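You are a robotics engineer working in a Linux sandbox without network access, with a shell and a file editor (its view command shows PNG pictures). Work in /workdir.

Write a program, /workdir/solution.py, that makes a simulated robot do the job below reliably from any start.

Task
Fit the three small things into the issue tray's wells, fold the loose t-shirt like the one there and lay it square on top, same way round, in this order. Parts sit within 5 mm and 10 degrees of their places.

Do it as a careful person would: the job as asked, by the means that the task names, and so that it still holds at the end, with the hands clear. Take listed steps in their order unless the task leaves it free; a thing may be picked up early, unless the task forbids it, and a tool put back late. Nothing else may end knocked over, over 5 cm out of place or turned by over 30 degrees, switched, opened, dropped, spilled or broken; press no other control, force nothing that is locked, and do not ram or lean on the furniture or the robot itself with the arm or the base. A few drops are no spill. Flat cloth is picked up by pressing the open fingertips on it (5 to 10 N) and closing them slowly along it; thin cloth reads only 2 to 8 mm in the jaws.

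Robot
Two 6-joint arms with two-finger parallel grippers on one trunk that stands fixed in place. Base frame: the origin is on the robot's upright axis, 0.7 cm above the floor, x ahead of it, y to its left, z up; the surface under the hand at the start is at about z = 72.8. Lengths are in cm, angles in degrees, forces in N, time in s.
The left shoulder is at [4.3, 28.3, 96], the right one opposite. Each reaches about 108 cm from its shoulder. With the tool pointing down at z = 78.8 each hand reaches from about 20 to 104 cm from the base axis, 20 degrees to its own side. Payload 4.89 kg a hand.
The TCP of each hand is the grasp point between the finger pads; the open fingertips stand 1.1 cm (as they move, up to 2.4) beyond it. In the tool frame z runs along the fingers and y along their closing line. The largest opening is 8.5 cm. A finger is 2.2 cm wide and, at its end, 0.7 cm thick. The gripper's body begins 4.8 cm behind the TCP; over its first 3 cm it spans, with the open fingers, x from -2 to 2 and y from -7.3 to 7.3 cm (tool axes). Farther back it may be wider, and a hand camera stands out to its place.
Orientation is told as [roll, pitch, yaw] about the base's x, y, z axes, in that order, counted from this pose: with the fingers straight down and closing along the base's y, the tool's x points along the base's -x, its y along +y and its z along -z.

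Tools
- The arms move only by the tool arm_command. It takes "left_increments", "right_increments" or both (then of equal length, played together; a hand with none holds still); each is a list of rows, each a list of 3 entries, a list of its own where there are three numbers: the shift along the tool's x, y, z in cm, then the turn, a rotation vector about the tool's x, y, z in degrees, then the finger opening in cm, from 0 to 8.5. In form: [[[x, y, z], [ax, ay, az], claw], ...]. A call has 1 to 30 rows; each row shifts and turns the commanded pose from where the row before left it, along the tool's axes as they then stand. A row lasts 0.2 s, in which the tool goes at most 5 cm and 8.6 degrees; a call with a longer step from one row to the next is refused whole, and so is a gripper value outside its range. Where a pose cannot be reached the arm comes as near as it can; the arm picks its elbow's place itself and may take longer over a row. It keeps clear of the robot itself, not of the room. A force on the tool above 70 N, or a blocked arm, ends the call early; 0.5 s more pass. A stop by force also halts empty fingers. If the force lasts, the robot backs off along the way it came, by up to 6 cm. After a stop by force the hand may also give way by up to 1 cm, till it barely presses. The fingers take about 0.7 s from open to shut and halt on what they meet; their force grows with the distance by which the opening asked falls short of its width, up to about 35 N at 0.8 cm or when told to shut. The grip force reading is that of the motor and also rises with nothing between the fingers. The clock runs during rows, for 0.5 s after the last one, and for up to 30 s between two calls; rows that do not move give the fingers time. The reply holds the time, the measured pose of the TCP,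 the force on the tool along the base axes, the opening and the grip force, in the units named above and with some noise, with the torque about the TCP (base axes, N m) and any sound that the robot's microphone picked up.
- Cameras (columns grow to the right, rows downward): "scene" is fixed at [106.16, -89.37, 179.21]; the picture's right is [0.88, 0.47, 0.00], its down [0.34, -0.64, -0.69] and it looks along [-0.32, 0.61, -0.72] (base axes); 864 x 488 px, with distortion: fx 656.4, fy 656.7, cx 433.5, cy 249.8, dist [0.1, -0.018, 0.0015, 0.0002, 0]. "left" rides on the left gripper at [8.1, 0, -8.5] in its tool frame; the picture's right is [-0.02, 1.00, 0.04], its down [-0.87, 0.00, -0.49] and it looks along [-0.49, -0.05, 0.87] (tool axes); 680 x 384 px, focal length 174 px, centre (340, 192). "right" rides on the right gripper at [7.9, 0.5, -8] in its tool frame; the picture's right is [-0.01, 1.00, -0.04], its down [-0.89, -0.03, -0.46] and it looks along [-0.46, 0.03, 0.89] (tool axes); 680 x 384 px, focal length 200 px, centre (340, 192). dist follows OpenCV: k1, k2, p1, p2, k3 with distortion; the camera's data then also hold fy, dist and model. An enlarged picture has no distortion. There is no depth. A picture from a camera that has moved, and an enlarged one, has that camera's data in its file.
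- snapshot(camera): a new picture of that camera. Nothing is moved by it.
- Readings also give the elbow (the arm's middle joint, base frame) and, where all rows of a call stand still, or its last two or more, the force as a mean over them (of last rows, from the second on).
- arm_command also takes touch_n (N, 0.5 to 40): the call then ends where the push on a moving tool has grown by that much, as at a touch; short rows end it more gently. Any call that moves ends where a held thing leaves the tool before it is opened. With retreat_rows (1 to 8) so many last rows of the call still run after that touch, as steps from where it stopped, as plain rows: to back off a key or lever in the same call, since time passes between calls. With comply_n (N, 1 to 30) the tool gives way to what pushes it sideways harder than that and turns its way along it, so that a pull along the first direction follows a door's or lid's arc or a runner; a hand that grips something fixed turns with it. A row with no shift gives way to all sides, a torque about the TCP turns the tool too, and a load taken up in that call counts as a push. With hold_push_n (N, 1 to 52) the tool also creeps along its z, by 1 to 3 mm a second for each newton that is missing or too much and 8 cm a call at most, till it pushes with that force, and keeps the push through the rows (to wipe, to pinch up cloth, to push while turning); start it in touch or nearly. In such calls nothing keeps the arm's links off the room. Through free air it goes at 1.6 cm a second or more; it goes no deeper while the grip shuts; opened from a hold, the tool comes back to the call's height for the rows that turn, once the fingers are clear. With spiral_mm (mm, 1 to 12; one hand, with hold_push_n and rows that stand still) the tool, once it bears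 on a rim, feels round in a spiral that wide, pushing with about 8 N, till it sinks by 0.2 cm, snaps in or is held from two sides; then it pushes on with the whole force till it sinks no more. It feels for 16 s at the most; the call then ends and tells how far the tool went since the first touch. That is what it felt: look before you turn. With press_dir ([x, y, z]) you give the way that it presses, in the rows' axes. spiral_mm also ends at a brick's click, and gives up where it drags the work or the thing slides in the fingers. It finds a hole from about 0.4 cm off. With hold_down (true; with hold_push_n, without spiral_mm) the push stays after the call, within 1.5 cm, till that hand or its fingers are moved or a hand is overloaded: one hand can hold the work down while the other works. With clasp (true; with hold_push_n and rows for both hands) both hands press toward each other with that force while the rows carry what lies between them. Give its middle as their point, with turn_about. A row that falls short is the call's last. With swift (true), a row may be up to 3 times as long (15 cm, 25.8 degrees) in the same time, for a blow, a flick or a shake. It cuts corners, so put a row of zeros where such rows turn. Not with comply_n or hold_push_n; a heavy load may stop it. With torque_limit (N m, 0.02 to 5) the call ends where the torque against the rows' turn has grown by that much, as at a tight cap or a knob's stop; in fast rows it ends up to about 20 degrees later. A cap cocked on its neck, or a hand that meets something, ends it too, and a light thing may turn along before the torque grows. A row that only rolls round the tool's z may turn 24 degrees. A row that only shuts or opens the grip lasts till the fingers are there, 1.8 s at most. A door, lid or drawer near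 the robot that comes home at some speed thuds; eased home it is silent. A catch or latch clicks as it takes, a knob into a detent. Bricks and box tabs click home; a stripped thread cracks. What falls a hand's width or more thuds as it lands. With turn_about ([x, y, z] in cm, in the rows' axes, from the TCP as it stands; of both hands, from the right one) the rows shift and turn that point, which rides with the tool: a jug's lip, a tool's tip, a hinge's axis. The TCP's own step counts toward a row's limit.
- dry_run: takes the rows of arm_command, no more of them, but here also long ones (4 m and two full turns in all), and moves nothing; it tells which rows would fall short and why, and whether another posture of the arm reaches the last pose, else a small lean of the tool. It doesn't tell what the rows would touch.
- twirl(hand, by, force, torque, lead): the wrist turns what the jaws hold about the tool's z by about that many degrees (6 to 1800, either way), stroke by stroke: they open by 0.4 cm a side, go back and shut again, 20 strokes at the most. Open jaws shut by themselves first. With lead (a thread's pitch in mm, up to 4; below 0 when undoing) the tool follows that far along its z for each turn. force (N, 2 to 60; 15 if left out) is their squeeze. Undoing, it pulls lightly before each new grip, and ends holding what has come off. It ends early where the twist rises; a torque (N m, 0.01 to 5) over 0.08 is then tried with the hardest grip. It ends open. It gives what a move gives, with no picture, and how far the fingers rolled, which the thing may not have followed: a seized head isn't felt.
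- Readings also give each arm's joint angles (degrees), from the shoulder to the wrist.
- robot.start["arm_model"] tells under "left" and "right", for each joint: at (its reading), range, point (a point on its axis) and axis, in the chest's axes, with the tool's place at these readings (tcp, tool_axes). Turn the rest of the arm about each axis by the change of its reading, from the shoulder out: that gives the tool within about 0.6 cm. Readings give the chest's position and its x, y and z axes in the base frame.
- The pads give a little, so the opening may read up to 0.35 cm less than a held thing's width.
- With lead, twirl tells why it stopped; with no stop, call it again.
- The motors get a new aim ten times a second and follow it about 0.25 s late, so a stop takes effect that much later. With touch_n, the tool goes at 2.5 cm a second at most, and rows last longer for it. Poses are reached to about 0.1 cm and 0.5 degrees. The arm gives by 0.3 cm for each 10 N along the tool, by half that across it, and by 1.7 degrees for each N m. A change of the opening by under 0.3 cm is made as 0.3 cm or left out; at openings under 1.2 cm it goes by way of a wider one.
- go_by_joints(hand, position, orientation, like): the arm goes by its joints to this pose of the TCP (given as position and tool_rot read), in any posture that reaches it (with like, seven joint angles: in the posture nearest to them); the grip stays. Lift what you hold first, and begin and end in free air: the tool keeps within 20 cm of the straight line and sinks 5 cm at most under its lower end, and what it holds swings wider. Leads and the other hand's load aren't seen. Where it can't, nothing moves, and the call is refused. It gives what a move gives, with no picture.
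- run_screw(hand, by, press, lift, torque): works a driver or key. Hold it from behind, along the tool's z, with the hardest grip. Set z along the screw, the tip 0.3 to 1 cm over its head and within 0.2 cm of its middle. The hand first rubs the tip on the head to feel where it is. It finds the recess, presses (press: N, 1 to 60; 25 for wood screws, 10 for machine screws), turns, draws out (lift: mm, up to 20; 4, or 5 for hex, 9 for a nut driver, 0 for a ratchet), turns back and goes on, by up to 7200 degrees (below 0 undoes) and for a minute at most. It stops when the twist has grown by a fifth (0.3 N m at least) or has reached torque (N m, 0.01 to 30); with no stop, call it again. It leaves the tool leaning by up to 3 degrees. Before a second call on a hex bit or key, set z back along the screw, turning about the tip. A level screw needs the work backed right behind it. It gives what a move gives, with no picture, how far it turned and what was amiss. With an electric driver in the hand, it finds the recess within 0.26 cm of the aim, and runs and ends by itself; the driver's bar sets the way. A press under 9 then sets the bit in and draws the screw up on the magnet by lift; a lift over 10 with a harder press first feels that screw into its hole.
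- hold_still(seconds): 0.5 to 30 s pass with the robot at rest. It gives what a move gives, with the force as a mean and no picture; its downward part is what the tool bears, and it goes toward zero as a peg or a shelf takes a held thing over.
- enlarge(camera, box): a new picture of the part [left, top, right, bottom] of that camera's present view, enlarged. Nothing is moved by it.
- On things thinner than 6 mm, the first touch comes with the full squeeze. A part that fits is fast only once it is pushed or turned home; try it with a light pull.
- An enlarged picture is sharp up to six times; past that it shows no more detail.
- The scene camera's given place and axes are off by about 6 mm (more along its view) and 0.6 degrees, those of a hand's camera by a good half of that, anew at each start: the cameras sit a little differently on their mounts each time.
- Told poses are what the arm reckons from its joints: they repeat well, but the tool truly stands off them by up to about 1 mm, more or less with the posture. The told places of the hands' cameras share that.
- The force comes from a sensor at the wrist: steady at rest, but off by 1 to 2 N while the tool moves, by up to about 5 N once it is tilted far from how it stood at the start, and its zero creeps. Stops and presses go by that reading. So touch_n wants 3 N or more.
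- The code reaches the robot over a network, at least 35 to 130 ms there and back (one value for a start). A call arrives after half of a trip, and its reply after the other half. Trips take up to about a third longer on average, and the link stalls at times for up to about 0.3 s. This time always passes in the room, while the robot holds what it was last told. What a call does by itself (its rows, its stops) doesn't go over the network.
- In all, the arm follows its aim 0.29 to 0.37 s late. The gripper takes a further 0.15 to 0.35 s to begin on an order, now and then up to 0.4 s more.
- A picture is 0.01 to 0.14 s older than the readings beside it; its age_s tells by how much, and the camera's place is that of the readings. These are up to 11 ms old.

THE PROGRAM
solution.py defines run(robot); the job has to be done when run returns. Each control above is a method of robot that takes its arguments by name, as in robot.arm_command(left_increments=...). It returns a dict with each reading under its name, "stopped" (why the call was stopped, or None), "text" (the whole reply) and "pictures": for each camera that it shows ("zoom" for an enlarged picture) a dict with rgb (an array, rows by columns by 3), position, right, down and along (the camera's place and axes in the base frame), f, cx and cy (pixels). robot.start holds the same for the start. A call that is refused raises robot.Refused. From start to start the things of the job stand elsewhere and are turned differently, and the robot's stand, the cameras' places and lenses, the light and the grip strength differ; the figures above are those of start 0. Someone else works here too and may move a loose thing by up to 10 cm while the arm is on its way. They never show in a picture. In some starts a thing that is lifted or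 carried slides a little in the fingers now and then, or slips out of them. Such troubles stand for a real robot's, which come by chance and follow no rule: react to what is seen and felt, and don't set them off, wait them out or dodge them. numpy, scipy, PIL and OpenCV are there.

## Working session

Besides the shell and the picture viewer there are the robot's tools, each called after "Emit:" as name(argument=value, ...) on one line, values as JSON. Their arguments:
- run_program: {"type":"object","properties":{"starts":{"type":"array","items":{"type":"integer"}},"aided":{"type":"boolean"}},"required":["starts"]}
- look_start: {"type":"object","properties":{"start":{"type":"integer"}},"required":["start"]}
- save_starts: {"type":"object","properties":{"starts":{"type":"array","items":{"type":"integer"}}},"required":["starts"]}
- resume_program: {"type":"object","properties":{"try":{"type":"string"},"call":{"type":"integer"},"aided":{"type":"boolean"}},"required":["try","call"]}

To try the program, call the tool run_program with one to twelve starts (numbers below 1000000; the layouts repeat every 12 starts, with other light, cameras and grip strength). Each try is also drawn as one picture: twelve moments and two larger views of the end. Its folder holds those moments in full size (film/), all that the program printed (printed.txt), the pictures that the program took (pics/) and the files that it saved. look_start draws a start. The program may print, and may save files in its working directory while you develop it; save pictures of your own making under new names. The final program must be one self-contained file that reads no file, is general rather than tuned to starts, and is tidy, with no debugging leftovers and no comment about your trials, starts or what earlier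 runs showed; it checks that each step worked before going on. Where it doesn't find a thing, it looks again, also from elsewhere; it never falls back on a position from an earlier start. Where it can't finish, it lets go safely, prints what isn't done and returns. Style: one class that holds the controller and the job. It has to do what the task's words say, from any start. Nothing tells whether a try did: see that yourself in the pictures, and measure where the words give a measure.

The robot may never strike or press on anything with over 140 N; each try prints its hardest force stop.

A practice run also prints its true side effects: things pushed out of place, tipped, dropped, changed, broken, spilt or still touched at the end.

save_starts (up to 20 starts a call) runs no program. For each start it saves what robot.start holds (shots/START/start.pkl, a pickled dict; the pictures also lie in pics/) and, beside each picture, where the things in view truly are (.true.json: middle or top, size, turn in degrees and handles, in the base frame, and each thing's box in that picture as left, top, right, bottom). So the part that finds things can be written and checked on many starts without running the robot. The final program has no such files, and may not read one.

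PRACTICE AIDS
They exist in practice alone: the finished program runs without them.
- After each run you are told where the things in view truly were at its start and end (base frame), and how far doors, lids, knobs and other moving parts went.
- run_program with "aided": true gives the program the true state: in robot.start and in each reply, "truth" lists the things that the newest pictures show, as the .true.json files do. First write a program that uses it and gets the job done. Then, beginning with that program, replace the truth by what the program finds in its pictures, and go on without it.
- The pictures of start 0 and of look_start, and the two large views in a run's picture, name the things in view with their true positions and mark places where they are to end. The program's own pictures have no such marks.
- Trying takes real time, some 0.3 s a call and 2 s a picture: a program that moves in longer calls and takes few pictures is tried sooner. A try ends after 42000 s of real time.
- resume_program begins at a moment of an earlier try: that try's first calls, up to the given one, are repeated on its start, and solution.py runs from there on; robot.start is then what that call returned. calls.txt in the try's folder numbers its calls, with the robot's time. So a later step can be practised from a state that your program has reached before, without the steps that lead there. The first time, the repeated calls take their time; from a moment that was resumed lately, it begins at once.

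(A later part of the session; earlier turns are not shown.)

```bash
cd /workdir; cat src/e_shirt.py
```

```text
    # ------------------------------------------------------------------ the t-shirt

    def rub(self, hands, openings, parts, push):
        """Press the fingertips on the cloth and take them through these parts of their openings."""
        self.send(hands, [[changed(self.pose(hand), opening=openings[hand] * part) for hand in hands]
                          for part in parts], hold_push_n=push)

    def pinch(self, spots, yaw, leans, openings, sheets):
        """Pinch up so many sheets with each hand, at the first of its spots where that works.

        Leaves a hold (a pose told by the fingertips) for each hand in self.held and gives the openings used.
        """
        push, fewest, most = SHEETS[sheets]
        hands, holds, spoilt = HANDS, {}, dict.fromkeys(HANDS, 0)
        for _ in range(6):
            poses = {}
            for hand in hands:
                tip = spots[hand][spoilt[hand] % len(spots[hand])]
                poses[hand] = self.grasp_pose(hand, tip + 0.5 * UP, yaw, openings[hand], leans[hand])
                holds[hand] = np.r_[tip, poses[hand][3:6]]
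            self.go({hand: self.within_reach(hand, changed(poses[hand], 6 * UP)) for hand in hands})
            self.go(poses)
            self.rub(hands, openings, np.r_[1, 1, 1, np.linspace(1, 0, sheets + 3)], push)
            hands = [hand for hand in hands if not fewest <= self.width(hand) <= most]
            if not hands:
                self.held = np.array([holds[hand] for hand in HANDS])
                return openings
            too_many = [hand for hand in hands if self.width(hand) > most]
            self.rub(hands, openings, (0.25, 0.5, 0.75, 1), 4.0)  # spreads the ridge flat again
            self.rise(hands, 4)
            push += 0 if too_many else 0.5
            for hand in hands:
                spoilt[hand] += hand in too_many
                openings = {**openings, hand: openings[hand] + (-0.5 if hand in too_many else 0.3)}
        self.let_go(HANDS, 3.0)
        raise RuntimeError("the t-shirt could not be pinched up")

    def cloth_pose(self, hand, hold):
        """The pose for a hold, leaning further out if the arm's reach needs it."""
        wanted = hold[4:]
        utmost = self.outward(hand, hold)[:2] * np.interp(hold[2], (4, 16, 50), (50, 65, 80))
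        return self.least_leaning(
            hand, lambda part: tip_pose(hold[:3], hold[3], wanted + (utmost - wanted) * part / 50, 0), 50)

    def carry(self, *route, speed):
        """Take the pinched cloth through pairs of holds, and see that both hands still have it."""
        goals = []
        for holds in route:
            rows = np.ceil(np.linalg.norm((holds - self.held)[:, :3], axis=1).max() / (speed * ROW_TIME))
            for step in np.linspace(self.held, holds, max(1, int(rows)) + 1)[1:]:
                goals.append({hand: self.cloth_pose(hand, hold) for hand, hold in zip(HANDS, step)})
            self.held = holds
        self.go(*goals)
        if min(self.width(hand) for hand in HANDS) < 0.1:
            raise RuntimeError("the t-shirt slipped from the fingers")

    def shirt_picture(self, middle, attempt):
        return self.look(middle + (-3 * attempt, 0, 0), (24 + 4 * attempt, 40), 48 + 4 * attempt, 10 * attempt)

    def find_shirt(self):
        """The places of the loose shirt's collar and hem."""
        for attempt in range(3):
            picture = self.shirt_picture(np.array([-3.0, 56.0, 0.0]), attempt)
            image = yellowness(picture)
            middle = np.array([10.0, 56.0, 0.0])
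            collar, score = match_outline(picture, image, SLEEVES, middle, (18, 22), np.arange(-45, 46), 0.3)
            hem, hem_score = match_outline(picture, image, HEM, middle, (18, 22), np.arange(-20, 21), 0.3)
            if score > 0.3 and hem_score > 0.4:
                return collar, hem
        raise RuntimeError("the loose t-shirt was not found")

    @staticmethod
    def cloth_map(picture, middle, half_size):
        """Points of the largest piece of yellow cloth, and the middle of the print on it (or None)."""
        grid = level_grid(middle, half_size, 0.2)
        yellow = sample(picture, yellowness(picture), grid)
        light = sample(picture, sum(colours(picture)[:2]), grid)
        cloth = ndimage.binary_fill_holes(yellow > 0.6 * np.percentile(yellow, 85))
        pieces, _ = ndimage.label(ndimage.binary_opening(cloth, iterations=2))
        cloth = pieces == 1 + np.bincount(pieces.ravel(), minlength=2)[1:].argmax()
        ink = ndimage.binary_erosion(cloth, iterations=4) & (light < 0.6 * ndimage.grey_closing(light, 13))
        density = ndimage.uniform_filter(ink.astype(float), (56, 64))
        if density.max() < 0.2:
            return grid[cloth], None
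        near = (abs(grid - grid[np.unravel_index(density.argmax(), density.shape)]) < (6.5, 7.5, 1)).all(2)
        return grid[cloth], np.percentile(grid[ink & near], (2, 98), axis=0).mean(0)

    def find_doubled_shirt(self):
        """The doubled shirt's collar, the x of its fold, and whether its hem lies flat under the shoulders."""
        middle = np.array([-13.0, 62.0, 0.7])
        for attempt in range(3):
            picture = self.shirt_picture(middle, attempt)
            cloth, logo = self.cloth_map(picture, middle, (26, 38))
            if logo is not None:
                collar = np.array([logo[0] + PRINT_TO_COLLAR, logo[1], 0, 0])
                fold = np.percentile(cloth[abs(cloth[:, 1] - logo[1] + PILE_HALF) < 3, 0], 0.3)
                hem, score = match_outline(picture, yellowness(picture), HEM, collar[:3] - (2, 0, 0), (6, 7),
                                           np.arange(-10, 10.1, 0.5), 0.3)
                return collar, fold, score > 0.4 and hem[0] < collar[0] + 1.5
        raise RuntimeError("the t-shirt does not lie with its print up")

    def straighten(self, collar, middle, hang_out):
        """Lift the shirt by its shoulders, draw it out along y = middle and lay the upper half on the lower."""
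        spots = {hand: placed(SHOULDER_HOLDS * (1, SIDE[hand], 1), collar) for hand in HANDS}
        openings = {hand: 3.1 if abs(spots[hand][0, 1] - middle) < 26 else 4.5 for hand in HANDS}
        openings = self.pinch(spots, collar[3], dict.fromkeys(HANDS, 0.0), openings, 2)
        shoulders = (self.held[:, :3] - collar[:3]) @ turn(collar[3])
        shoulders[:, 1] -= [SIDE[hand] * (openings[hand] / 2 - 1) for hand in HANDS]
        leans = np.minimum(np.hypot(*self.held[:, 4:].T) + 12, 34)

        def holds(x, z, lean):
            return np.c_[shoulders * (1, 1, 0) + (x, middle, z), (0, 0), lean * np.ones(2), (0, 0)]

        self.carry(self.held * (1, 1, 1, 0.7, 1, 0.7) + (-9, (middle - collar[1]) / 3, 16, 0, 0, 0),
                   holds(-12.5, 26, 0), speed=20)
        if hang_out:
            self.carry(holds(-12, 50, 40), holds(-3, 68, 50), *[holds(11, 67, 70)] * 4, speed=20)
            self.carry(holds(13, 60, 70), holds(-21, 26, 20), speed=18)
        self.carry(holds(-33, 22, 0), speed=20)
        self.carry(holds(-17.5, 24, leans / 2), holds(-3, 14, leans), holds(7, 2, leans), speed=18)
        self.held = None
        self.let_go(HANDS, 3.5)

    def double_shirt(self):
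        """Fold the shirt in half, shoulders on hem. Gives the collar's place and the fold's x."""
        collar, hem = self.find_shirt()
        for hang_out in (False, True, True):
            self.straighten(collar, hem[1] + 0.5, hang_out)
            self.park_left()
            collar, fold, flat = self.find_doubled_shirt()
            if (flat or hang_out) and abs(collar[0] - fold - (PILE_FAR - PILE_NEAR)) < 2.5:
                return collar, fold
        raise RuntimeError("the t-shirt does not lie doubled straight")

    def fold_onto_pile(self, collar, fold, pile):
        """Lift the doubled shirt along one side's crease and lay it on the pile in thirds, front up.

        The hands lean apart, which keeps the arms clear of each other.
        """
        crease = collar[1] - PILE_HALF + 0.2
        near, far = fold + 2.8, collar[0] - 5.6
        spots = {"left": np.array([(near, crease, 0.6)]), "right": np.array([(far, crease, 0.6)])}
        self.pinch(spots, 0, {"left": 24.0, "right": 0.0}, {"left": 6.0, "right": 6.6}, 4)
        span = far - near + 0.5
        target = (PILE_NEAR + PILE_FAR) / 2 + far - (fold + collar[0]) / 2 + 0.6

        def holds(x, near_y, far_y, z, place):
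            return np.c_[placed([(x - span, near_y, z), (x, far_y, z)], place), [place[3]] * 2, [(16, -30), (0, 20)]]

        line = np.array([far, crease, 0, 0])
        self.carry(holds(0, 4, 4, 25, line), holds(-1, -6, -6, 52, line), speed=21)
        for stroke in LAYING:
            self.carry(*(holds(target, *step, pile) for step in stroke), speed=15)
        self.held = None
        self.let_go(HANDS, 4, 9)

    def pat_corners(self, pile):
        """Press down the two corners where the cloth is folded twice."""
        for y in (-10.5, 10.5):
            pose = tip_pose(placed((PILE_NEAR + 3, y, 3.0), pile), pile[3], (0, 0), 1.5)
            self.go({"right": changed(pose, 9 * UP)}, {"right": changed(pose, 3 * UP)})
            self.move({"right": pose}, speed=2.5, touch_n=12.0)
            self.rise(["right"], 8)

    def lies_neatly(self, pile):
        """Whether the shirt's edges and print are where the pile's were."""
        middle = placed((4, 0, 4), pile)
        cloth, logo = self.cloth_map(self.look(middle, (24, 22), 44), middle, (26, 22))
        if logo is None:
            return False
        cloth, logo = ((points - pile[:3]) @ turn(pile[3]) for points in (cloth, logo))
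        edges = np.percentile(cloth[:, :2], (0.1, 99.9), axis=0)
        misses = edges - [(PILE_NEAR, -PILE_HALF), (PILE_FAR, PILE_HALF)]
        return abs(misses).max() < 2.5 and abs(logo[:2] - (PILE_FAR - PRINT_TO_COLLAR, 0)).max() < 2.5

    def stack_shirt(self):
        """Fold the shirt onto the pile. True if it lies neatly there."""
        collar, fold = self.double_shirt()
        self.draw_tray()
        for search in (4, 9):
            pile = self.find_pile(self.tray[:3], (search, search), self.tray[3] + np.arange(-6, 6.1, 0.5))
            if pile is not None:
                break
        else:
            raise RuntimeError("the pile was not found")
        self.fold_onto_pile(collar, fold, pile)
        self.park_left()
        self.pat_corners(pile)
        return self.lies_neatly(pile)
```

Emit:
resume_program(try="023_start109", call=107, aided=true)

```text
start 109: the program ran to its end; ended at 198 s after 15 calls; force stops 0; side effects: steward base was pushed out of place; staff pile was pushed out of place; staff tee is still touched; picture: runs/024_start109/film.png
truly, at the start (base frame, cm): log book middle [65.4, 26.2, 75.1], turned -97.0 degrees; earpiece case middle [93.4, -15.5, 75.4], turned -85.0 degrees; torch middle [80.3, -20.1, 78.8], turned -106.0 degrees; yellow t-shirt middle [84.3, 16.3, 74.7], its own corners (two of the hem, then the upper outer ends) [[106.5, 43.3, 74.4], [104.5, -6.4, 74.4], [70.4, -19.9, 74.5], [100.2, 45.5, 74.5]], the middle of its top edge [97.3, 7.1, 74.8], 61% lying open; issue tray middle [86.6, -41.9, 75.3], turned -92.0 degrees; folded yellow t-shirt middle [91.2, -42.1, 75.5]
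truly, at the end (base frame, cm): log book middle [54.6, -17.5, 75.7], turned -91.0 degrees; torch middle [54.2, -38.6, 79.4], turned -105.0 degrees; yellow t-shirt middle [75.8, 14.0, 107.0], its own corners (two of the hem, then the upper outer ends) [[92.9, 10.8, 86.6], [92.5, 11.4, 116.8], [78.9, 11.9, 103.6], [83.9, 16.8, 78.4]], the middle of its top edge [92.2, 13.0, 114.6], 8% lying open
upright -1.8 0.64 0.67; lean+ -1.8 0.61 0.67; slack -20.2 0.61 0.67; taut -19.0 0.61 0.67; bob -18.9 0.61 0.67; wag -18.9 0.61 0.67; swift bob -18.8 0.61 0.67;
```

```bash
cd /workdir; cat src/a_head.py src/b_ctrl.py; cat dev/log.py; cat dev/sl.py
```

```text
"""Kit out the issue tray: seat three small things, then fold the t-shirt onto its pile.

Lengths are in cm and angles in degrees. Once the tray is found, everything is told in the
table frame: its origin is on the table under the tray's middle, x runs from the wells to
the collar of the folded shirt, y to the left and z up.

A hand's pose is the vector (x, y, z, yaw, lean towards x, lean towards y, opening).
"""
import cv2
import numpy as np
from scipy import ndimage
from scipy.optimize import least_squares
from scipy.spatial.transform import Rotation

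HANDS = ("left", "right")
SIDE = {"left": 1, "right": -1}
UP = np.array([0.0, 0.0, 1.0])
FINGERS_DOWN = np.diag([-1.0, 1.0, -1.0])
OPEN = 8.5
ROW_TIME, ROW_TURN, CALL_ROWS = 0.2, 7.7, 30
CLEAR_SIGHT = np.array([-0.19, 0.0, 0.98])  # middle of the view past the fingers, in tool axes


def turn(yaw):
    """Rotation about the vertical."""
    return Rotation.from_euler("z", yaw, degrees=True).as_matrix()


def heading(vector):
    return np.degrees(np.arctan2(vector[1], vector[0]))


def wrap(angle, period=360.0):
    return (angle + period / 2) % period - period / 2


def tool_axes(pose):
    lean = Rotation.from_rotvec([pose[5], -pose[4], 0], degrees=True).as_matrix()
    return lean @ turn(pose[3]) @ FINGERS_DOWN


def changed(pose, shift=(0, 0, 0), opening=None):
    """A copy of the pose, shifted and with another opening."""
    return np.r_[pose[:3] + shift, pose[3:6], pose[6] if opening is None else opening]


def tip_pose(tip, yaw, lean, opening):
    """The pose that has the lowest edge of the fingertips at `tip`."""
    pose = np.r_[tip, yaw, lean, opening].astype(float)
    length = 2.4 - 5.7 * (0.9945 - np.sqrt(1 - ((opening / 2 - 0.6) / 5.7) ** 2))
    fingers = tool_axes(pose)[:, 2]
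    return changed(pose, 1.1 * np.hypot(*fingers[:2]) * UP - length * fingers)


def project(picture, points):
    """Pixel (column, row) of points in a picture."""
    local = (np.asarray(points) - picture["place"]) @ picture["axes"]
    return picture["f"] * local[..., :2] / np.maximum(local[..., 2:], 1e-3) + picture["centre"]


class IssueTrayJob:
    def __init__(self, robot):
        self.robot = robot
        self.reply = robot.start
        self.origin, self.axes = np.zeros(3), np.eye(3)
        self.opening = {hand: min(OPEN, self.reply[hand + "_grip_width"]) for hand in HANDS}
        self.done = []
        self.tray, self.tray_home = np.zeros(4), None
        self.held = None
        self.camera_error = np.zeros(6)
        picture, pose = self.read_picture(robot.start["pictures"]["right"]), self.pose("right")
        self.camera = dict(picture, place=(picture["place"] - pose[:3]) @ tool_axes(pose),
                           axes=tool_axes(pose).T @ picture["axes"])

    # ------------------------------------------------------------------ arms

    def pose(self, hand):
        """The measured pose of a hand, with the opening last asked for."""
        place = (np.array(self.reply[hand + "_position"]) - self.origin) @ self.axes
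        axes = self.axes.T @ Rotation.from_euler("xyz", self.reply[hand + "_tool_rot"], degrees=True).as_matrix()
        fingers = -axes[:, 2]
        aside = max(np.hypot(*fingers[:2]), 1e-9)
        lean = fingers[:2] / aside * np.degrees(np.arctan2(aside, -fingers[2]))
        yaw = heading(Rotation.from_rotvec([-lean[1], lean[0], 0], degrees=True).apply(axes[:, 0]))
        joints = self.reply[hand + "_joint angles"]
        wound = SIDE[hand] * (joints[6] - joints[0]) - heading(self.axes[:, 0])
        return np.r_[place, wound + wrap(yaw - wound), lean, self.opening[hand]]

    def width(self, hand):
        return self.reply[hand + "_grip_width"]

    def shoulder(self, hand):
        return (np.array([6.0, 42.0 * SIDE[hand], 96.0]) - self.origin) @ self.axes

    def spare_reach(self, hand, pose):
        """By how much the arm could still stretch at this pose."""
        fingers = tool_axes(pose)[:, 2]
        wrist = pose[:3] - 24.2 * fingers - self.shoulder(hand)
        distance = max(np.hypot(*wrist[:2]), 13.5)
        offset = np.degrees(np.arcsin(13.4 / distance)) * SIDE[hand]
        ahead, across, _ = turn(heading(wrist) + offset).T
        link = np.cross(fingers, across)
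        joint = wrist - 10 * link / np.linalg.norm(link)
        return 81.7 - np.hypot(joint @ ahead, joint[2])

    def outward(self, hand, point):
        """The level direction from the shoulder to a point."""
        return turn(heading(point[:3] - self.shoulder(hand)))[:, 0]

    def least_leaning(self, hand, pose_for, most):
        """Of the poses pose_for(lean), the most upright that the arm reaches with ease."""
        poses = []
        for lean in np.arange(0.0, most + 0.1):
            pose = pose_for(lean)
            poses.append((self.spare_reach(hand, pose), lean, pose))
            if poses[-1][0] > 2.0:
                break
        return max(poses)[2]

    def within_reach(self, hand, pose):
        """The pose, drawn towards the shoulder as far as the arm needs."""
        for _ in range(200):
            if self.spare_reach(hand, pose) > 1.5:
                break
            pose = changed(pose, -0.25 * self.outward(hand, pose))
        return pose

    def send(self, hands, path, **options):
        """Play a list of poses (one row for each hand) as one call, from where the hands are."""
        for index, hand in enumerate(hands):
            poses = [self.pose(hand)] + [step[index] for step in path]
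            rows = []
            for before, after in zip(poses, poses[1:]):
                axes = tool_axes(before)
                spin = Rotation.from_matrix(axes.T @ tool_axes(after)).as_rotvec(degrees=True)
                rows.append([((after[:3] - before[:3]) @ axes).tolist(), spin.tolist(),
                             float(np.clip(after[6], 0, OPEN))])
            options[hand + "_increments"] = rows
            self.opening[hand] = rows[-1][2]
        self.reply = self.robot.arm_command(**options)

    def move(self, *goals, speed=22.0, **options):
        """Go through goals ({hand: pose}) in straight lines. True if the last one was reached."""
        hands = list(goals[0])
        ahead = [np.array([goal[hand] for hand in hands]) for goal in goals]
        setbacks = 0
        while ahead and setbacks < 3:
            path = [np.array([self.pose(hand) for hand in hands])]
            for goal in ahead:
                step = goal - path[-1]
                rows = max(np.linalg.norm(step[:, :3], axis=1).max() / (speed * ROW_TIME),
                           (abs(step[:, 3]) + np.hypot(step[:, 4], step[:, 5])).max() / ROW_TURN)
                step[:, 6] = 0
                path += list(np.linspace(goal - step, goal, max(1, int(np.ceil(rows - 0.1))) + 1)[1:])
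            sent, ahead = np.array(path[1:CALL_ROWS + 1]), path[CALL_ROWS + 1:]
            self.send(hands, sent, **options)
            if self.reply["stopped"]:
                return False
            misses = np.linalg.norm(sent[:, :, :3] - [self.pose(hand)[:3] for hand in hands], axis=2).max(1)
            if misses[-1] > 1.5:
                setbacks += 1
                ahead = list(sent[min(misses.argmin() + 2, len(sent) - 1):]) + ahead
        return not ahead

    def go(self, *goals, **options):
        """A move through free air, which has to work."""
        if not self.move(*goals, **options):
            raise RuntimeError(f"an arm did not get to its place ({self.reply['stopped'] or 'out of reach'})")

    def lower(self, hand, pose):
        """Go down to a pose, feeling the last of the way. Gives the height still missing."""
        if self.pose(hand)[2] > pose[2] + 3:
            self.move({hand: changed(pose, 3 * UP)})
        self.move({hand: pose}, speed=2.0, touch_n=5.0)
        return self.pose(hand)[2] - pose[2]

    def rise(self, hands, height):
        self.move({hand: self.within_reach(hand, changed(self.pose(hand), height * UP)) for hand in hands})

    def grip(self, hands, opening):
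        self.send(hands, [[changed(self.pose(hand), opening=opening) for hand in hands]])

    def let_go(self, hands, opening, height=13.0):
        self.grip(hands, opening)
        self.rise(hands, height)

    def grasp_pose(self, hand, tip, yaw, opening, lean=0.0):
        """A pose whose closing line is level: the hand leans only along its yaw."""
        along = turn(yaw)[:, 0]
        along = along[:2] * np.sign(along @ self.outward(hand, tip))
        return self.least_leaning(hand, lambda more: tip_pose(tip, yaw, (lean + more) * along, opening), 36 - lean)

    def park_left(self):
        """Take the left hand out of the right one's way."""
        parked = np.r_[self.shoulder("left") + (48, 16, 14), 0, 0, 0, OPEN]
        if not self.move({"left": parked}):
            self.move({"right": self.within_reach("right", changed(self.pose("right"), (0, -15, 5)))})
            self.go({"left": parked})

    # ------------------------------------------------------------------ the right hand's camera

    def read_picture(self, raw):
        """A picture with its camera told in the table frame."""
        picture = dict(rgb=np.ascontiguousarray(raw["rgb"]), f=raw["f"], tool=tool_axes(self.pose("right")),
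                       centre=np.array([raw["cx"], raw["cy"]]) - 0.5,
                       place=(np.array(raw["position"]) - self.origin) @ self.axes,
                       axes=self.axes.T @ np.array([raw["right"], raw["down"], raw["along"]]).T)
        return self.remounted(picture, self.camera_error)

    @staticmethod
    def remounted(picture, error):
        """The picture with its camera shifted and turned on the gripper by `error`."""
        spin = Rotation.from_rotvec(picture["tool"] @ error[3:], degrees=True).as_matrix()
        return dict(picture, place=picture["place"] + picture["tool"] @ error[:3], axes=spin @ picture["axes"])

    def viewpoint(self, target, distance, yaw=0.0, lean=(0.0, 0.0)):
        """The pose from which the camera has a clear view of the target."""
        def pose_for(more):
            pose = np.r_[target, yaw, lean + more * self.outward("right", target)[:2], OPEN]
            return changed(pose, -tool_axes(pose) @ (self.camera["place"] + distance * CLEAR_SIGHT))

        return self.within_reach("right", self.least_leaning("right", pose_for, 35))

    def picture_of(self, middle, half_size):
        """An enlarged picture of a level rectangle."""
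        pose = self.pose("right")
        corners = middle + np.c_[2 * rectangle(*half_size), np.zeros(5)]
        pixels = project(self.camera, (corners - pose[:3]) @ tool_axes(pose))
        size = np.array(self.camera["rgb"].shape[1::-1])
        low = np.clip(pixels.min(0), 0, size - 60)
        high = np.clip(pixels.max(0), low + 60, size)
        reply = self.robot.enlarge(camera="right", box=[int(side) for side in (*low, *high)])
        return self.read_picture(reply["pictures"]["zoom"])

    def look(self, middle, half_size, distance, yaw=0.0, lean=(0.0, 0.0)):
        self.go({"right": self.viewpoint(middle, distance, yaw, lean)})
        return self.picture_of(middle, half_size)

    def fit(self, pictures, shade, outline, guess, search, yaws, least, calibrate=False):
        """Place of an outline seen in several pictures (and the camera's error), or None if they disagree."""
        found = []
        for picture in pictures:
            image = shade(picture)
            place, score = match_outline(picture, image, outline, guess[:3], search, yaws, 0.12)
            if score < least:
                return None
            found.append(edge_pixels(picture, image, outline, place, 0.35))
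            yaws = [yaw for yaw in yaws if abs(wrap(yaw - place[3])) < 15]

        def misses(change):
            error = change[4:] * calibrate
            parts = [edge_misses(self.remounted(picture, error), pixels, outline, place + change[:4])
                     for picture, pixels in zip(pictures, found)]
            return np.r_[np.concatenate(parts) / 0.05, change[3] / 3, change[4:] / 0.35]

        result = least_squares(misses, least_squares(misses, np.zeros(10), loss="soft_l1").x, loss="cauchy")
        if np.mean(abs(result.fun) < 3) < 0.6:
            return None
        return np.r_[place + result.x[:4], result.x[4:]] if calibrate else place + result.x[:4]


import builtins, os, pickle, time, json
def print(*a, **k):
    with open('log.txt','a') as f: builtins.print(*a, **k, file=f)
np.set_printoptions(precision=2, suppress=True, linewidth=200)
START=int(os.getcwd().split('start')[-1].split('_')[0]) if 'start' in os.getcwd() else 0
class Spy:
    def __init__(s,r):
        s.r=r; s.start=r.start; s.Refused=r.Refused; s.T={t['name']:t for t in r.start.get('truth',[])}; s.t0=time.time(); s.n=0
    def __getattr__(s,name):
        def call(**k):
            rep=getattr(s.r,name)(**k); s.n+=1
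            for t in rep.get('truth',[]): s.T[t['name']]=t
            if name=='arm_command':
                import inspect
                tag='>'.join(f.function for f in inspect.stack(0)[1:6][::-1] if f.function not in('send','move','run','<module>','_run_code','_run_module_as_main','main'))
                hs=[h for h in HANDS if h+'_increments' in k]
                print(f"#{s.n} [{time.time()-s.t0:.0f}s t={rep['clock']}] {tag} n={len(k[hs[0]+'_increments'])}",*[f"| {h[0]} {s.job.pose(h,rep)[:6].round(1).tolist()} F{rep[h+'_wrist_force']} w{rep[h+'_grip_width']}" for h in hs],*(['STOP',rep['stopped']] if rep['stopped'] else []),*[('NOTE',x,y) for x,y in rep.items() if not x.startswith(('left_','right_','chest','pict','text','truth','clock','stopped','taken','arm_model','left joints','right joints'))])
            return rep
        return call
class Dev(IssueTrayJob):
    def __init__(s,robot):
        spy=Spy(robot); spy.job=s; super().__init__(spy)
    def pose(s,h,rep=None):
        if rep: s.reply=rep
        return super().pose(h)
    def picture_of(s,middle,half):
        p=super().picture_of(middle,half)
        import inspect
        pickle.dump(dict(p,rgb=None,middle=middle,half=half,origin=s.origin,frame=s.axes,truth=dict(s.robot.T),who=[f.function for f in inspect.stack(0)[1:5]],state={k:v for k,v in vars(s).items() if k not in('robot','reply','camera')}),open(f'look{s.robot.n:03d}.pkl','wb'))
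        return p
    def true(s,name):
        t=s.robot.T.get(name)
        if t is None: return None
        if 'own_corners' in t: return dict(oc=s.L(t['own_corners']).round(1).tolist(),neck=s.L(t['neck']).round(1).tolist(),top=round(t['top_z']-float(s.origin[2]),1),co=s.L(t['corners'])[:,:2].round(1).tolist())
        return np.r_[s.L([*t['centre'][:2],t['foot_top_z'][0]]),t['yaw']-heading(s.axes[:,0]),t['tilt']]
    def inspect(s,thing,guess):
        r=super().inspect(thing,guess); name=[k for k in THINGS if THINGS[k]['shade'] is thing['shade']][0]
        print('INSPECT',name,'fallen' if thing is FALLEN_TORCH else '',r,'true',s.true(name)); return r
    def carry(s,*a,**k):
        try: super().carry(*a,**k)
        finally:
            s.robot.snapshot(camera='scene'); print('CARRY',s.true('yellow t-shirt'))
            if abs(s.held[0,2]-26.3)<.2 and s.held[0,5]<-1: s.robot.snapshot(camera='left')
    def pinch(s,*a,**k):
        print('PINCH',a[0]['left'][0],a[0]['right'][0],*a[1:]); return super().pinch(*a,**k)
    def true_frame(s):
        T=s.robot.T; tray=T['issue tray']; oc=np.array(T['yellow t-shirt']['own_corners'])
        return np.array([*tray['centre'][:2],tray['foot_top_z'][0]]),heading(oc[0]-oc[1])-90
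    def L(s,p): return (np.array(p)-s.origin)@s.axes
def traced(name,what):
    def f(s,*a,**k):
        r=getattr(IssueTrayJob,name)(s,*a,**k); print(name.upper(),str(r).replace('array',''),'tray',s.tray,'true',s.true(what)); return r
    setattr(Dev,name,f)
for n in('still_at','survey','find_pile','find_tray'): traced(n,'issue tray')
for n in('find_shirt','find_doubled_shirt','lies_neatly'): traced(n,'yellow t-shirt')
def run(robot):
    try: Dev(robot).run()
    except Exception:
        import traceback; print('CRASH',traceback.format_exc()); builtins.print('CRASH, see log.txt')
import sys; sys.path.insert(0,'/workdir/dev')
from lab import *
for run in sys.argv[1:]:
  out=[]
  for d in dirs(run):
    if not os.path.exists(d+'/log.txt'): continue
    L=open(d+'/log.txt').read().splitlines()
    i=[k for k,l in enumerate(L) if l.startswith('PINCH') and l.endswith(' 4')]
    if not i: continue
    a=[eval(l[6:]) for l in L[:i[0]] if l.startswith('CARRY')]; b=[eval(l[6:]) for l in L[i[0]:] if l.startswith('CARRY')]
    if not a or len(b)<2: continue
    out.append(f"{num(d)}:({a[-1]['oc'][2][0]:.0f},{a[-1]['oc'][2][1]:.0f},{a[-1]['oc'][2][2]:.0f})->{b[0]['oc'][2][2]:.0f},{b[1]['oc'][2][2]:.0f}{'*' if b[1]['oc'][2][2]>41 else ''} L{b[1]['oc'][3][2]:.0f}")
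  print(run,' '.join(out))
```

Emit:
resume_program(try="023_start113", call=112, aided=true)

```text
start 113: the program ran to its end; ended at 206 s after 15 calls; force stops 0; side effects: steward base was pushed out of place; staff pile was pushed out of place; staff tee is still touched; picture: runs/025_start113/film.png
truly, at the start (base frame, cm): log book middle [65.9, 7.2, 74.6], turned -101.0 degrees; earpiece case middle [82.2, -30.7, 74.9], turned -97.0 degrees; torch middle [89.7, -25.3, 78.3], turned -100.0 degrees; yellow t-shirt middle [85.1, 3.6, 74.2], its own corners (two of the hem, then the upper outer ends) [[110.1, 28.0, 73.9], [102.6, -21.2, 73.9], [67.2, -30.8, 74.0], [104.1, 30.8, 74.0]], the middle of its top edge [97.0, -7.1, 74.3], 61% lying open; issue tray middle [80.8, -54.5, 74.8], turned -99.0 degrees; folded yellow t-shirt middle [85.4, -55.2, 75.0]
truly, at the end (base frame, cm): log book middle [52.2, -26.8, 75.2], turned -98.0 degrees; earpiece case middle [50.6, -37.8, 75.5], turned -97.0 degrees; torch middle [49.2, -47.7, 78.9], turned -98.0 degrees; yellow t-shirt middle [76.6, 2.3, 106.9], its own corners (two of the hem, then the upper outer ends) [[92.8, -3.3, 85.5], [93.4, -3.4, 114.7], [72.1, 2.4, 116.8], [83.1, 5.1, 76.8]], the middle of its top edge [92.8, -0.9, 112.2], 9% lying open
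upright -3.9 0.68 0.64; lean+ -3.7 0.64 0.64; slack -6.2 0.64 0.64; taut -4.6 0.64 0.64; bob -4.6 0.64 0.64; wag -4.7 0.59 0.64; swift bob -4.8 0.59 0.64;
```

Emit:
resume_program(try="023_start118", call=107, aided=true)

```text
start 118: the program ran to its end; ended at 210 s after 15 calls; force stops 0; side effects: steward base was pushed out of place; staff pile was pushed out of place; staff tee is still touched; picture: runs/026_start118/film.png
truly, at the start (base frame, cm): log book middle [67.1, 31.0, 73.8], turned -67.0 degrees; earpiece case middle [91.8, -23.4, 74.1], turned -97.0 degrees; torch middle [92.1, -15.6, 77.5], turned -111.0 degrees; yellow t-shirt middle [85.5, 12.1, 73.3], its own corners (two of the hem, then the upper outer ends) [[108.2, 38.7, 73.0], [105.2, -11.0, 73.0], [70.8, -23.7, 73.2], [102.0, 40.9, 73.2]], the middle of its top edge [98.3, 2.6, 73.5], 61% lying open; issue tray middle [86.4, -46.1, 74.0], turned -94.0 degrees; folded yellow t-shirt middle [91.0, -46.4, 74.2]
truly, at the end (base frame, cm): log book middle [55.3, -21.3, 74.4], turned -92.0 degrees; earpiece case middle [54.8, -32.3, 74.7], turned -91.0 degrees; torch middle [54.4, -42.3, 78.1], turned -111.0 degrees; yellow t-shirt middle [76.3, 9.2, 105.2], its own corners (two of the hem, then the upper outer ends) [[92.8, 2.7, 86.1], [93.1, 5.2, 112.5], [80.1, 6.2, 101.6], [81.9, 13.6, 76.3]], the middle of its top edge [92.2, 7.3, 111.2], 10% lying open
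upright -4.9 0.63 0.63; lean+ -4.9 0.59 0.63; slack -9.9 0.59 0.63; taut -7.9 0.59 0.63; bob -8.1 0.59 0.63; wag -19.2 0.59 0.63; swift bob -19.4 0.59 0.63;
```

```bash
cd /workdir; ls runs/025_start113/pics runs/023_start113/pics | head -120; cat dev/sc.py; cat dev/cl.py
```

```text
runs/023_start113/pics:
000_left.json
000_left.png
000_right.json
000_right.png
000_scene.json
000_scene.png
005_zoom.json
005_zoom.png
007_zoom.json
007_zoom.png
010_zoom.json
010_zoom.png
012_zoom.json
012_zoom.png
015_zoom.json
015_zoom.png
017_zoom.json
017_zoom.png
020_zoom.json
020_zoom.png
022_zoom.json
022_zoom.png
024_zoom.json
024_zoom.png
026_zoom.json
026_zoom.png
039_zoom.json
039_zoom.png
041_zoom.json
041_zoom.png
044_zoom.json
044_zoom.png
046_zoom.json
046_zoom.png
049_zoom.json
049_zoom.png
051_zoom.json
051_zoom.png
053_zoom.json
053_zoom.png
066_zoom.json
066_zoom.png
068_zoom.json
068_zoom.png
071_zoom.json
071_zoom.png
073_zoom.json
073_zoom.png
075_zoom.json
075_zoom.png
078_zoom.json
078_zoom.png
090_zoom.json
090_zoom.png
093_zoom.json
093_zoom.png
095_zoom.json
095_zoom.png
108_scene.json
108_scene.png
110_scene.json
110_scene.png
112_scene.json
112_scene.png
118_zoom.json
118_zoom.png
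129_zoom.json
129_zoom.png
131_zoom.json
131_zoom.png
137_scene.json
137_scene.png
139_scene.json
139_scene.png
141_scene.json
141_scene.png
142_left.json
142_left.png
144_scene.json
144_scene.png
156_zoom.json
156_zoom.png
168_zoom.json
168_zoom.png
178_zoom.json
178_zoom.png
180_zoom.json
180_zoom.png
182_zoom.json
182_zoom.png
184_zoom.json
184_zoom.png
186_zoom.json
186_zoom.png
189_zoom.json
189_zoom.png
191_zoom.json
191_zoom.png

runs/025_start113/pics:
139_right.json
139_right.png
141_scene.json
141_scene.png
143_scene.json
143_scene.png
145_scene.json
145_scene.png
147_scene.json
147_scene.png
149_scene.json
149_scene.png
151_scene.json
151_scene.png
153_scene.json
153_scene.png
import sys; sys.path.insert(0,'/workdir/dev')
from lab import *
import sheet
# sc.py RUN starts(comma) indices(comma) u v z radius size
run=sys.argv[1]; ns=list(map(int,sys.argv[2].split(','))); idx=list(map(int,sys.argv[3].split(','))); u,v,z,r,size=map(float,sys.argv[4:9])
ims=[];nm=[]
for n in ns:
    fs=sorted(glob.glob(f'/workdir/runs/{run}_start{n}/pics/*_scene.png')); o,psi=sheet.frame(n)
    for i in idx:
        c=util.load(fs[i]); P=o+turn(psi)@[u,v,z]; px=util.project(c,P[None])[0]; k=c['f']*r/np.linalg.norm(P-c['position'])
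        s=size/(2*k); M=np.array([[s,0,size/2-s*px[0]],[0,s,size/2-s*px[1]]]); ims.append(cv2.warpAffine(c['rgb'],M,(int(size),int(size)),flags=cv2.INTER_CUBIC)); nm.append(f'{n}:{i}')
tile(ims,int(sys.argv[9]) if len(sys.argv)>9 else len(idx),nm)
import sys; sys.path.insert(0,'/workdir/dev')
from lab import *
run,what=sys.argv[1:3]; only=[int(a) for a in sys.argv[3:]]
ims=[];nm=[]
for d in dirs(run):
    if only and num(d) not in only: continue
    L=looks(d)
    if what=='h1':
        for p in [p for p in L if 'find_doubled_shirt' in p['who']]: ims.append(top(p,(-12,62,.7),(23,34),5.5,10)); nm.append(num(d))
    if what=='h2':
        for p in [p for p in L if 'lies_neatly' in p['who']][:1]:
            pile=np.r_[p['middle'][:2]-(4,0),0]; p['place']=p['place']-pile
            im=top(p,(4,0,4),(23,19.5),8,50); cv2.rectangle(im,(int(6*8),int(6*8)),(int(33*8),int(40.1*8)),(255,0,0)); ims.append(im); nm.append(num(d))
tile(ims,4,nm)
```

```bash
cd /workdir; python3 dev/cl.py 023 h1 109 113 118 84 85 89 91 93; cp pics/o.png pics/o1.png; python3 dev/sc.py 023 113,109,84 4,5,6 -9 42 25 32 400; cat src/a_world.py
```

```text
# The tray, about its middle.
TRAY_HALF = np.array([26.5, 17.5])
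DECK, WELL_FLOOR = 1.45, 0.6
RIM_HOLD = np.array([-13.0, 17.25, 0.9])
TRAY_DRAWN = np.array([-11.5, 13.5, 0.0, 0.0])
TRAY_LAG = np.array([0.43, 0.03, 0.0, 0.65])  # by how much it stays behind the hand on the way back
TRAY = np.vstack([edge([(-17, 17.5), (-26.5, 17.5), (-26.5, -17.5), (-17, -17.5)], DECK),
                  edge([(-16, -17.5), (8, -17.5)], 2.2, 1.0), edge([(8, 17.5), (-16, 17.5)], 2.2, 1.0)])
WELLS = np.vstack([edge(corners[::-1], DECK) for corners in
                   (circle(2.0, -21.5, -11), circle(2.95, -21.5, -1), rectangle(5.5, 8, -21.5, 10))])
PILE_NEAR, PILE_FAR, PILE_HALF = -13.1, 21.0, 13.5
PILE = edge([(PILE_NEAR, -PILE_HALF), (18.7, -PILE_HALF), (19.2, -9), (PILE_FAR, -7.2), (19.6, -3), (19.6, 3),
             (PILE_FAR, 7.2), (19.2, 9), (18.7, PILE_HALF), (PILE_NEAR, PILE_HALF), (PILE_NEAR, -PILE_HALF)], 1.9)

# The small things: the place of the well, the width gripped, the fingertips' height over the
# foot, and what shows from above.
THINGS = {
    "torch": dict(
        well=(-21.5, -11), width=2.7, tips=5.0, round=True,
        shade=redness, yaws=[0.0], outline=edge(circle(0.67)[::-1], 9.1)),
    "log book": dict(
        well=(-21.5, 10), width=5.0, tips=0.65, round=False,
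        shade=whiteness, yaws=np.arange(-180, 180, 5.0),
        outline=np.vstack([edge(rectangle(6.92, 5, 0.29), 1.8, 0.4), edge([(-1.78, 0.3), (-1.78, 1.2)], 1.8, 0.1),
                           edge([(2.48, 1.05), (2.48, 0.45)], 1.8, 0.1)])),
    "earpiece case": dict(
        well=(-21.5, -1), width=5.4, tips=0.8, round=True,
        shade=orangeness, yaws=np.arange(-180, 0, 3.0),
        outline=np.vstack([edge(circle(2.7), 2.1), edge(rectangle(3, 0.42)[::-1], 2.3, 0.35)])),
}
FALLEN_TORCH = dict(
    THINGS["torch"], tips=0.4, round=False, yaws=np.arange(-180, 180, 5.0),
    outline=edge([(-3.7, 1.3), (-3.7, -1.3), (2.1, -1.3), (3.3, -1.8), (5.3, -1.8), (5.3, 1.8), (3.3, 1.8),
                  (2.1, 1.3), (-3.7, 1.3)], 1.6))
FALLEN_FOOT = np.array([5.3, 0.0, 1.85])
SEARCH_SPOTS = [(3, 26), (-18, 68), (-18, 36), (-14, 0), (10, 0), (5, 55), (-15, 88)]

# The loose shirt: its shoulders and sleeves about the point between the collar's tips, and
# its hem about the hem's middle.
SLEEVES = np.vstack([edge([(-30.9, -29.2), (-17.2, -37.7), (-5.9, -21.1), (-3.3, -15)], 0.4),
                     edge([(-11.5, 29.4), (-17.2, 37.7), (-30.9, 29.2)], 0.4)])
HEM = edge([(-5, -24.7), (0, -24.7), (0, 24.7), (-5, 24.7)], 0.3)
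PRINT_TO_COLLAR = 24.2
SHOULDER_HOLDS = np.array([(-6.8, 19.0, 0.3), (-5.3, 15.0, 0.3)])
# The fingertips' (near y, far y, z) over the pile: bring the hanging shirt, lay its free side, lay the front
# over that. The near hand sweeps level as the stiff fold touches down, so that its end trails and does not dig in.
LAYING = ([(10, 10, 54.3)] + [(-5.5, -9, 52.8)] * 3,
          [(-4, -2.4, 44.3), (-1.5, 3, 37.8), (6.3, 6.5, 35.5), (11.7, 10.3, 31.5), (15, 14.7, 26.3)],
          [(2.7, 2.7, 18.7), (-5.8, -5.8, 10.7), (-10, -10, 5.3)])
# For so many sheets: the push that gathers them, and the least and the most that the jaws read on them.
SHEETS = {2: (4.0, 0.14, 0.5), 4: (10.0, 0.56, 1.3)}
```

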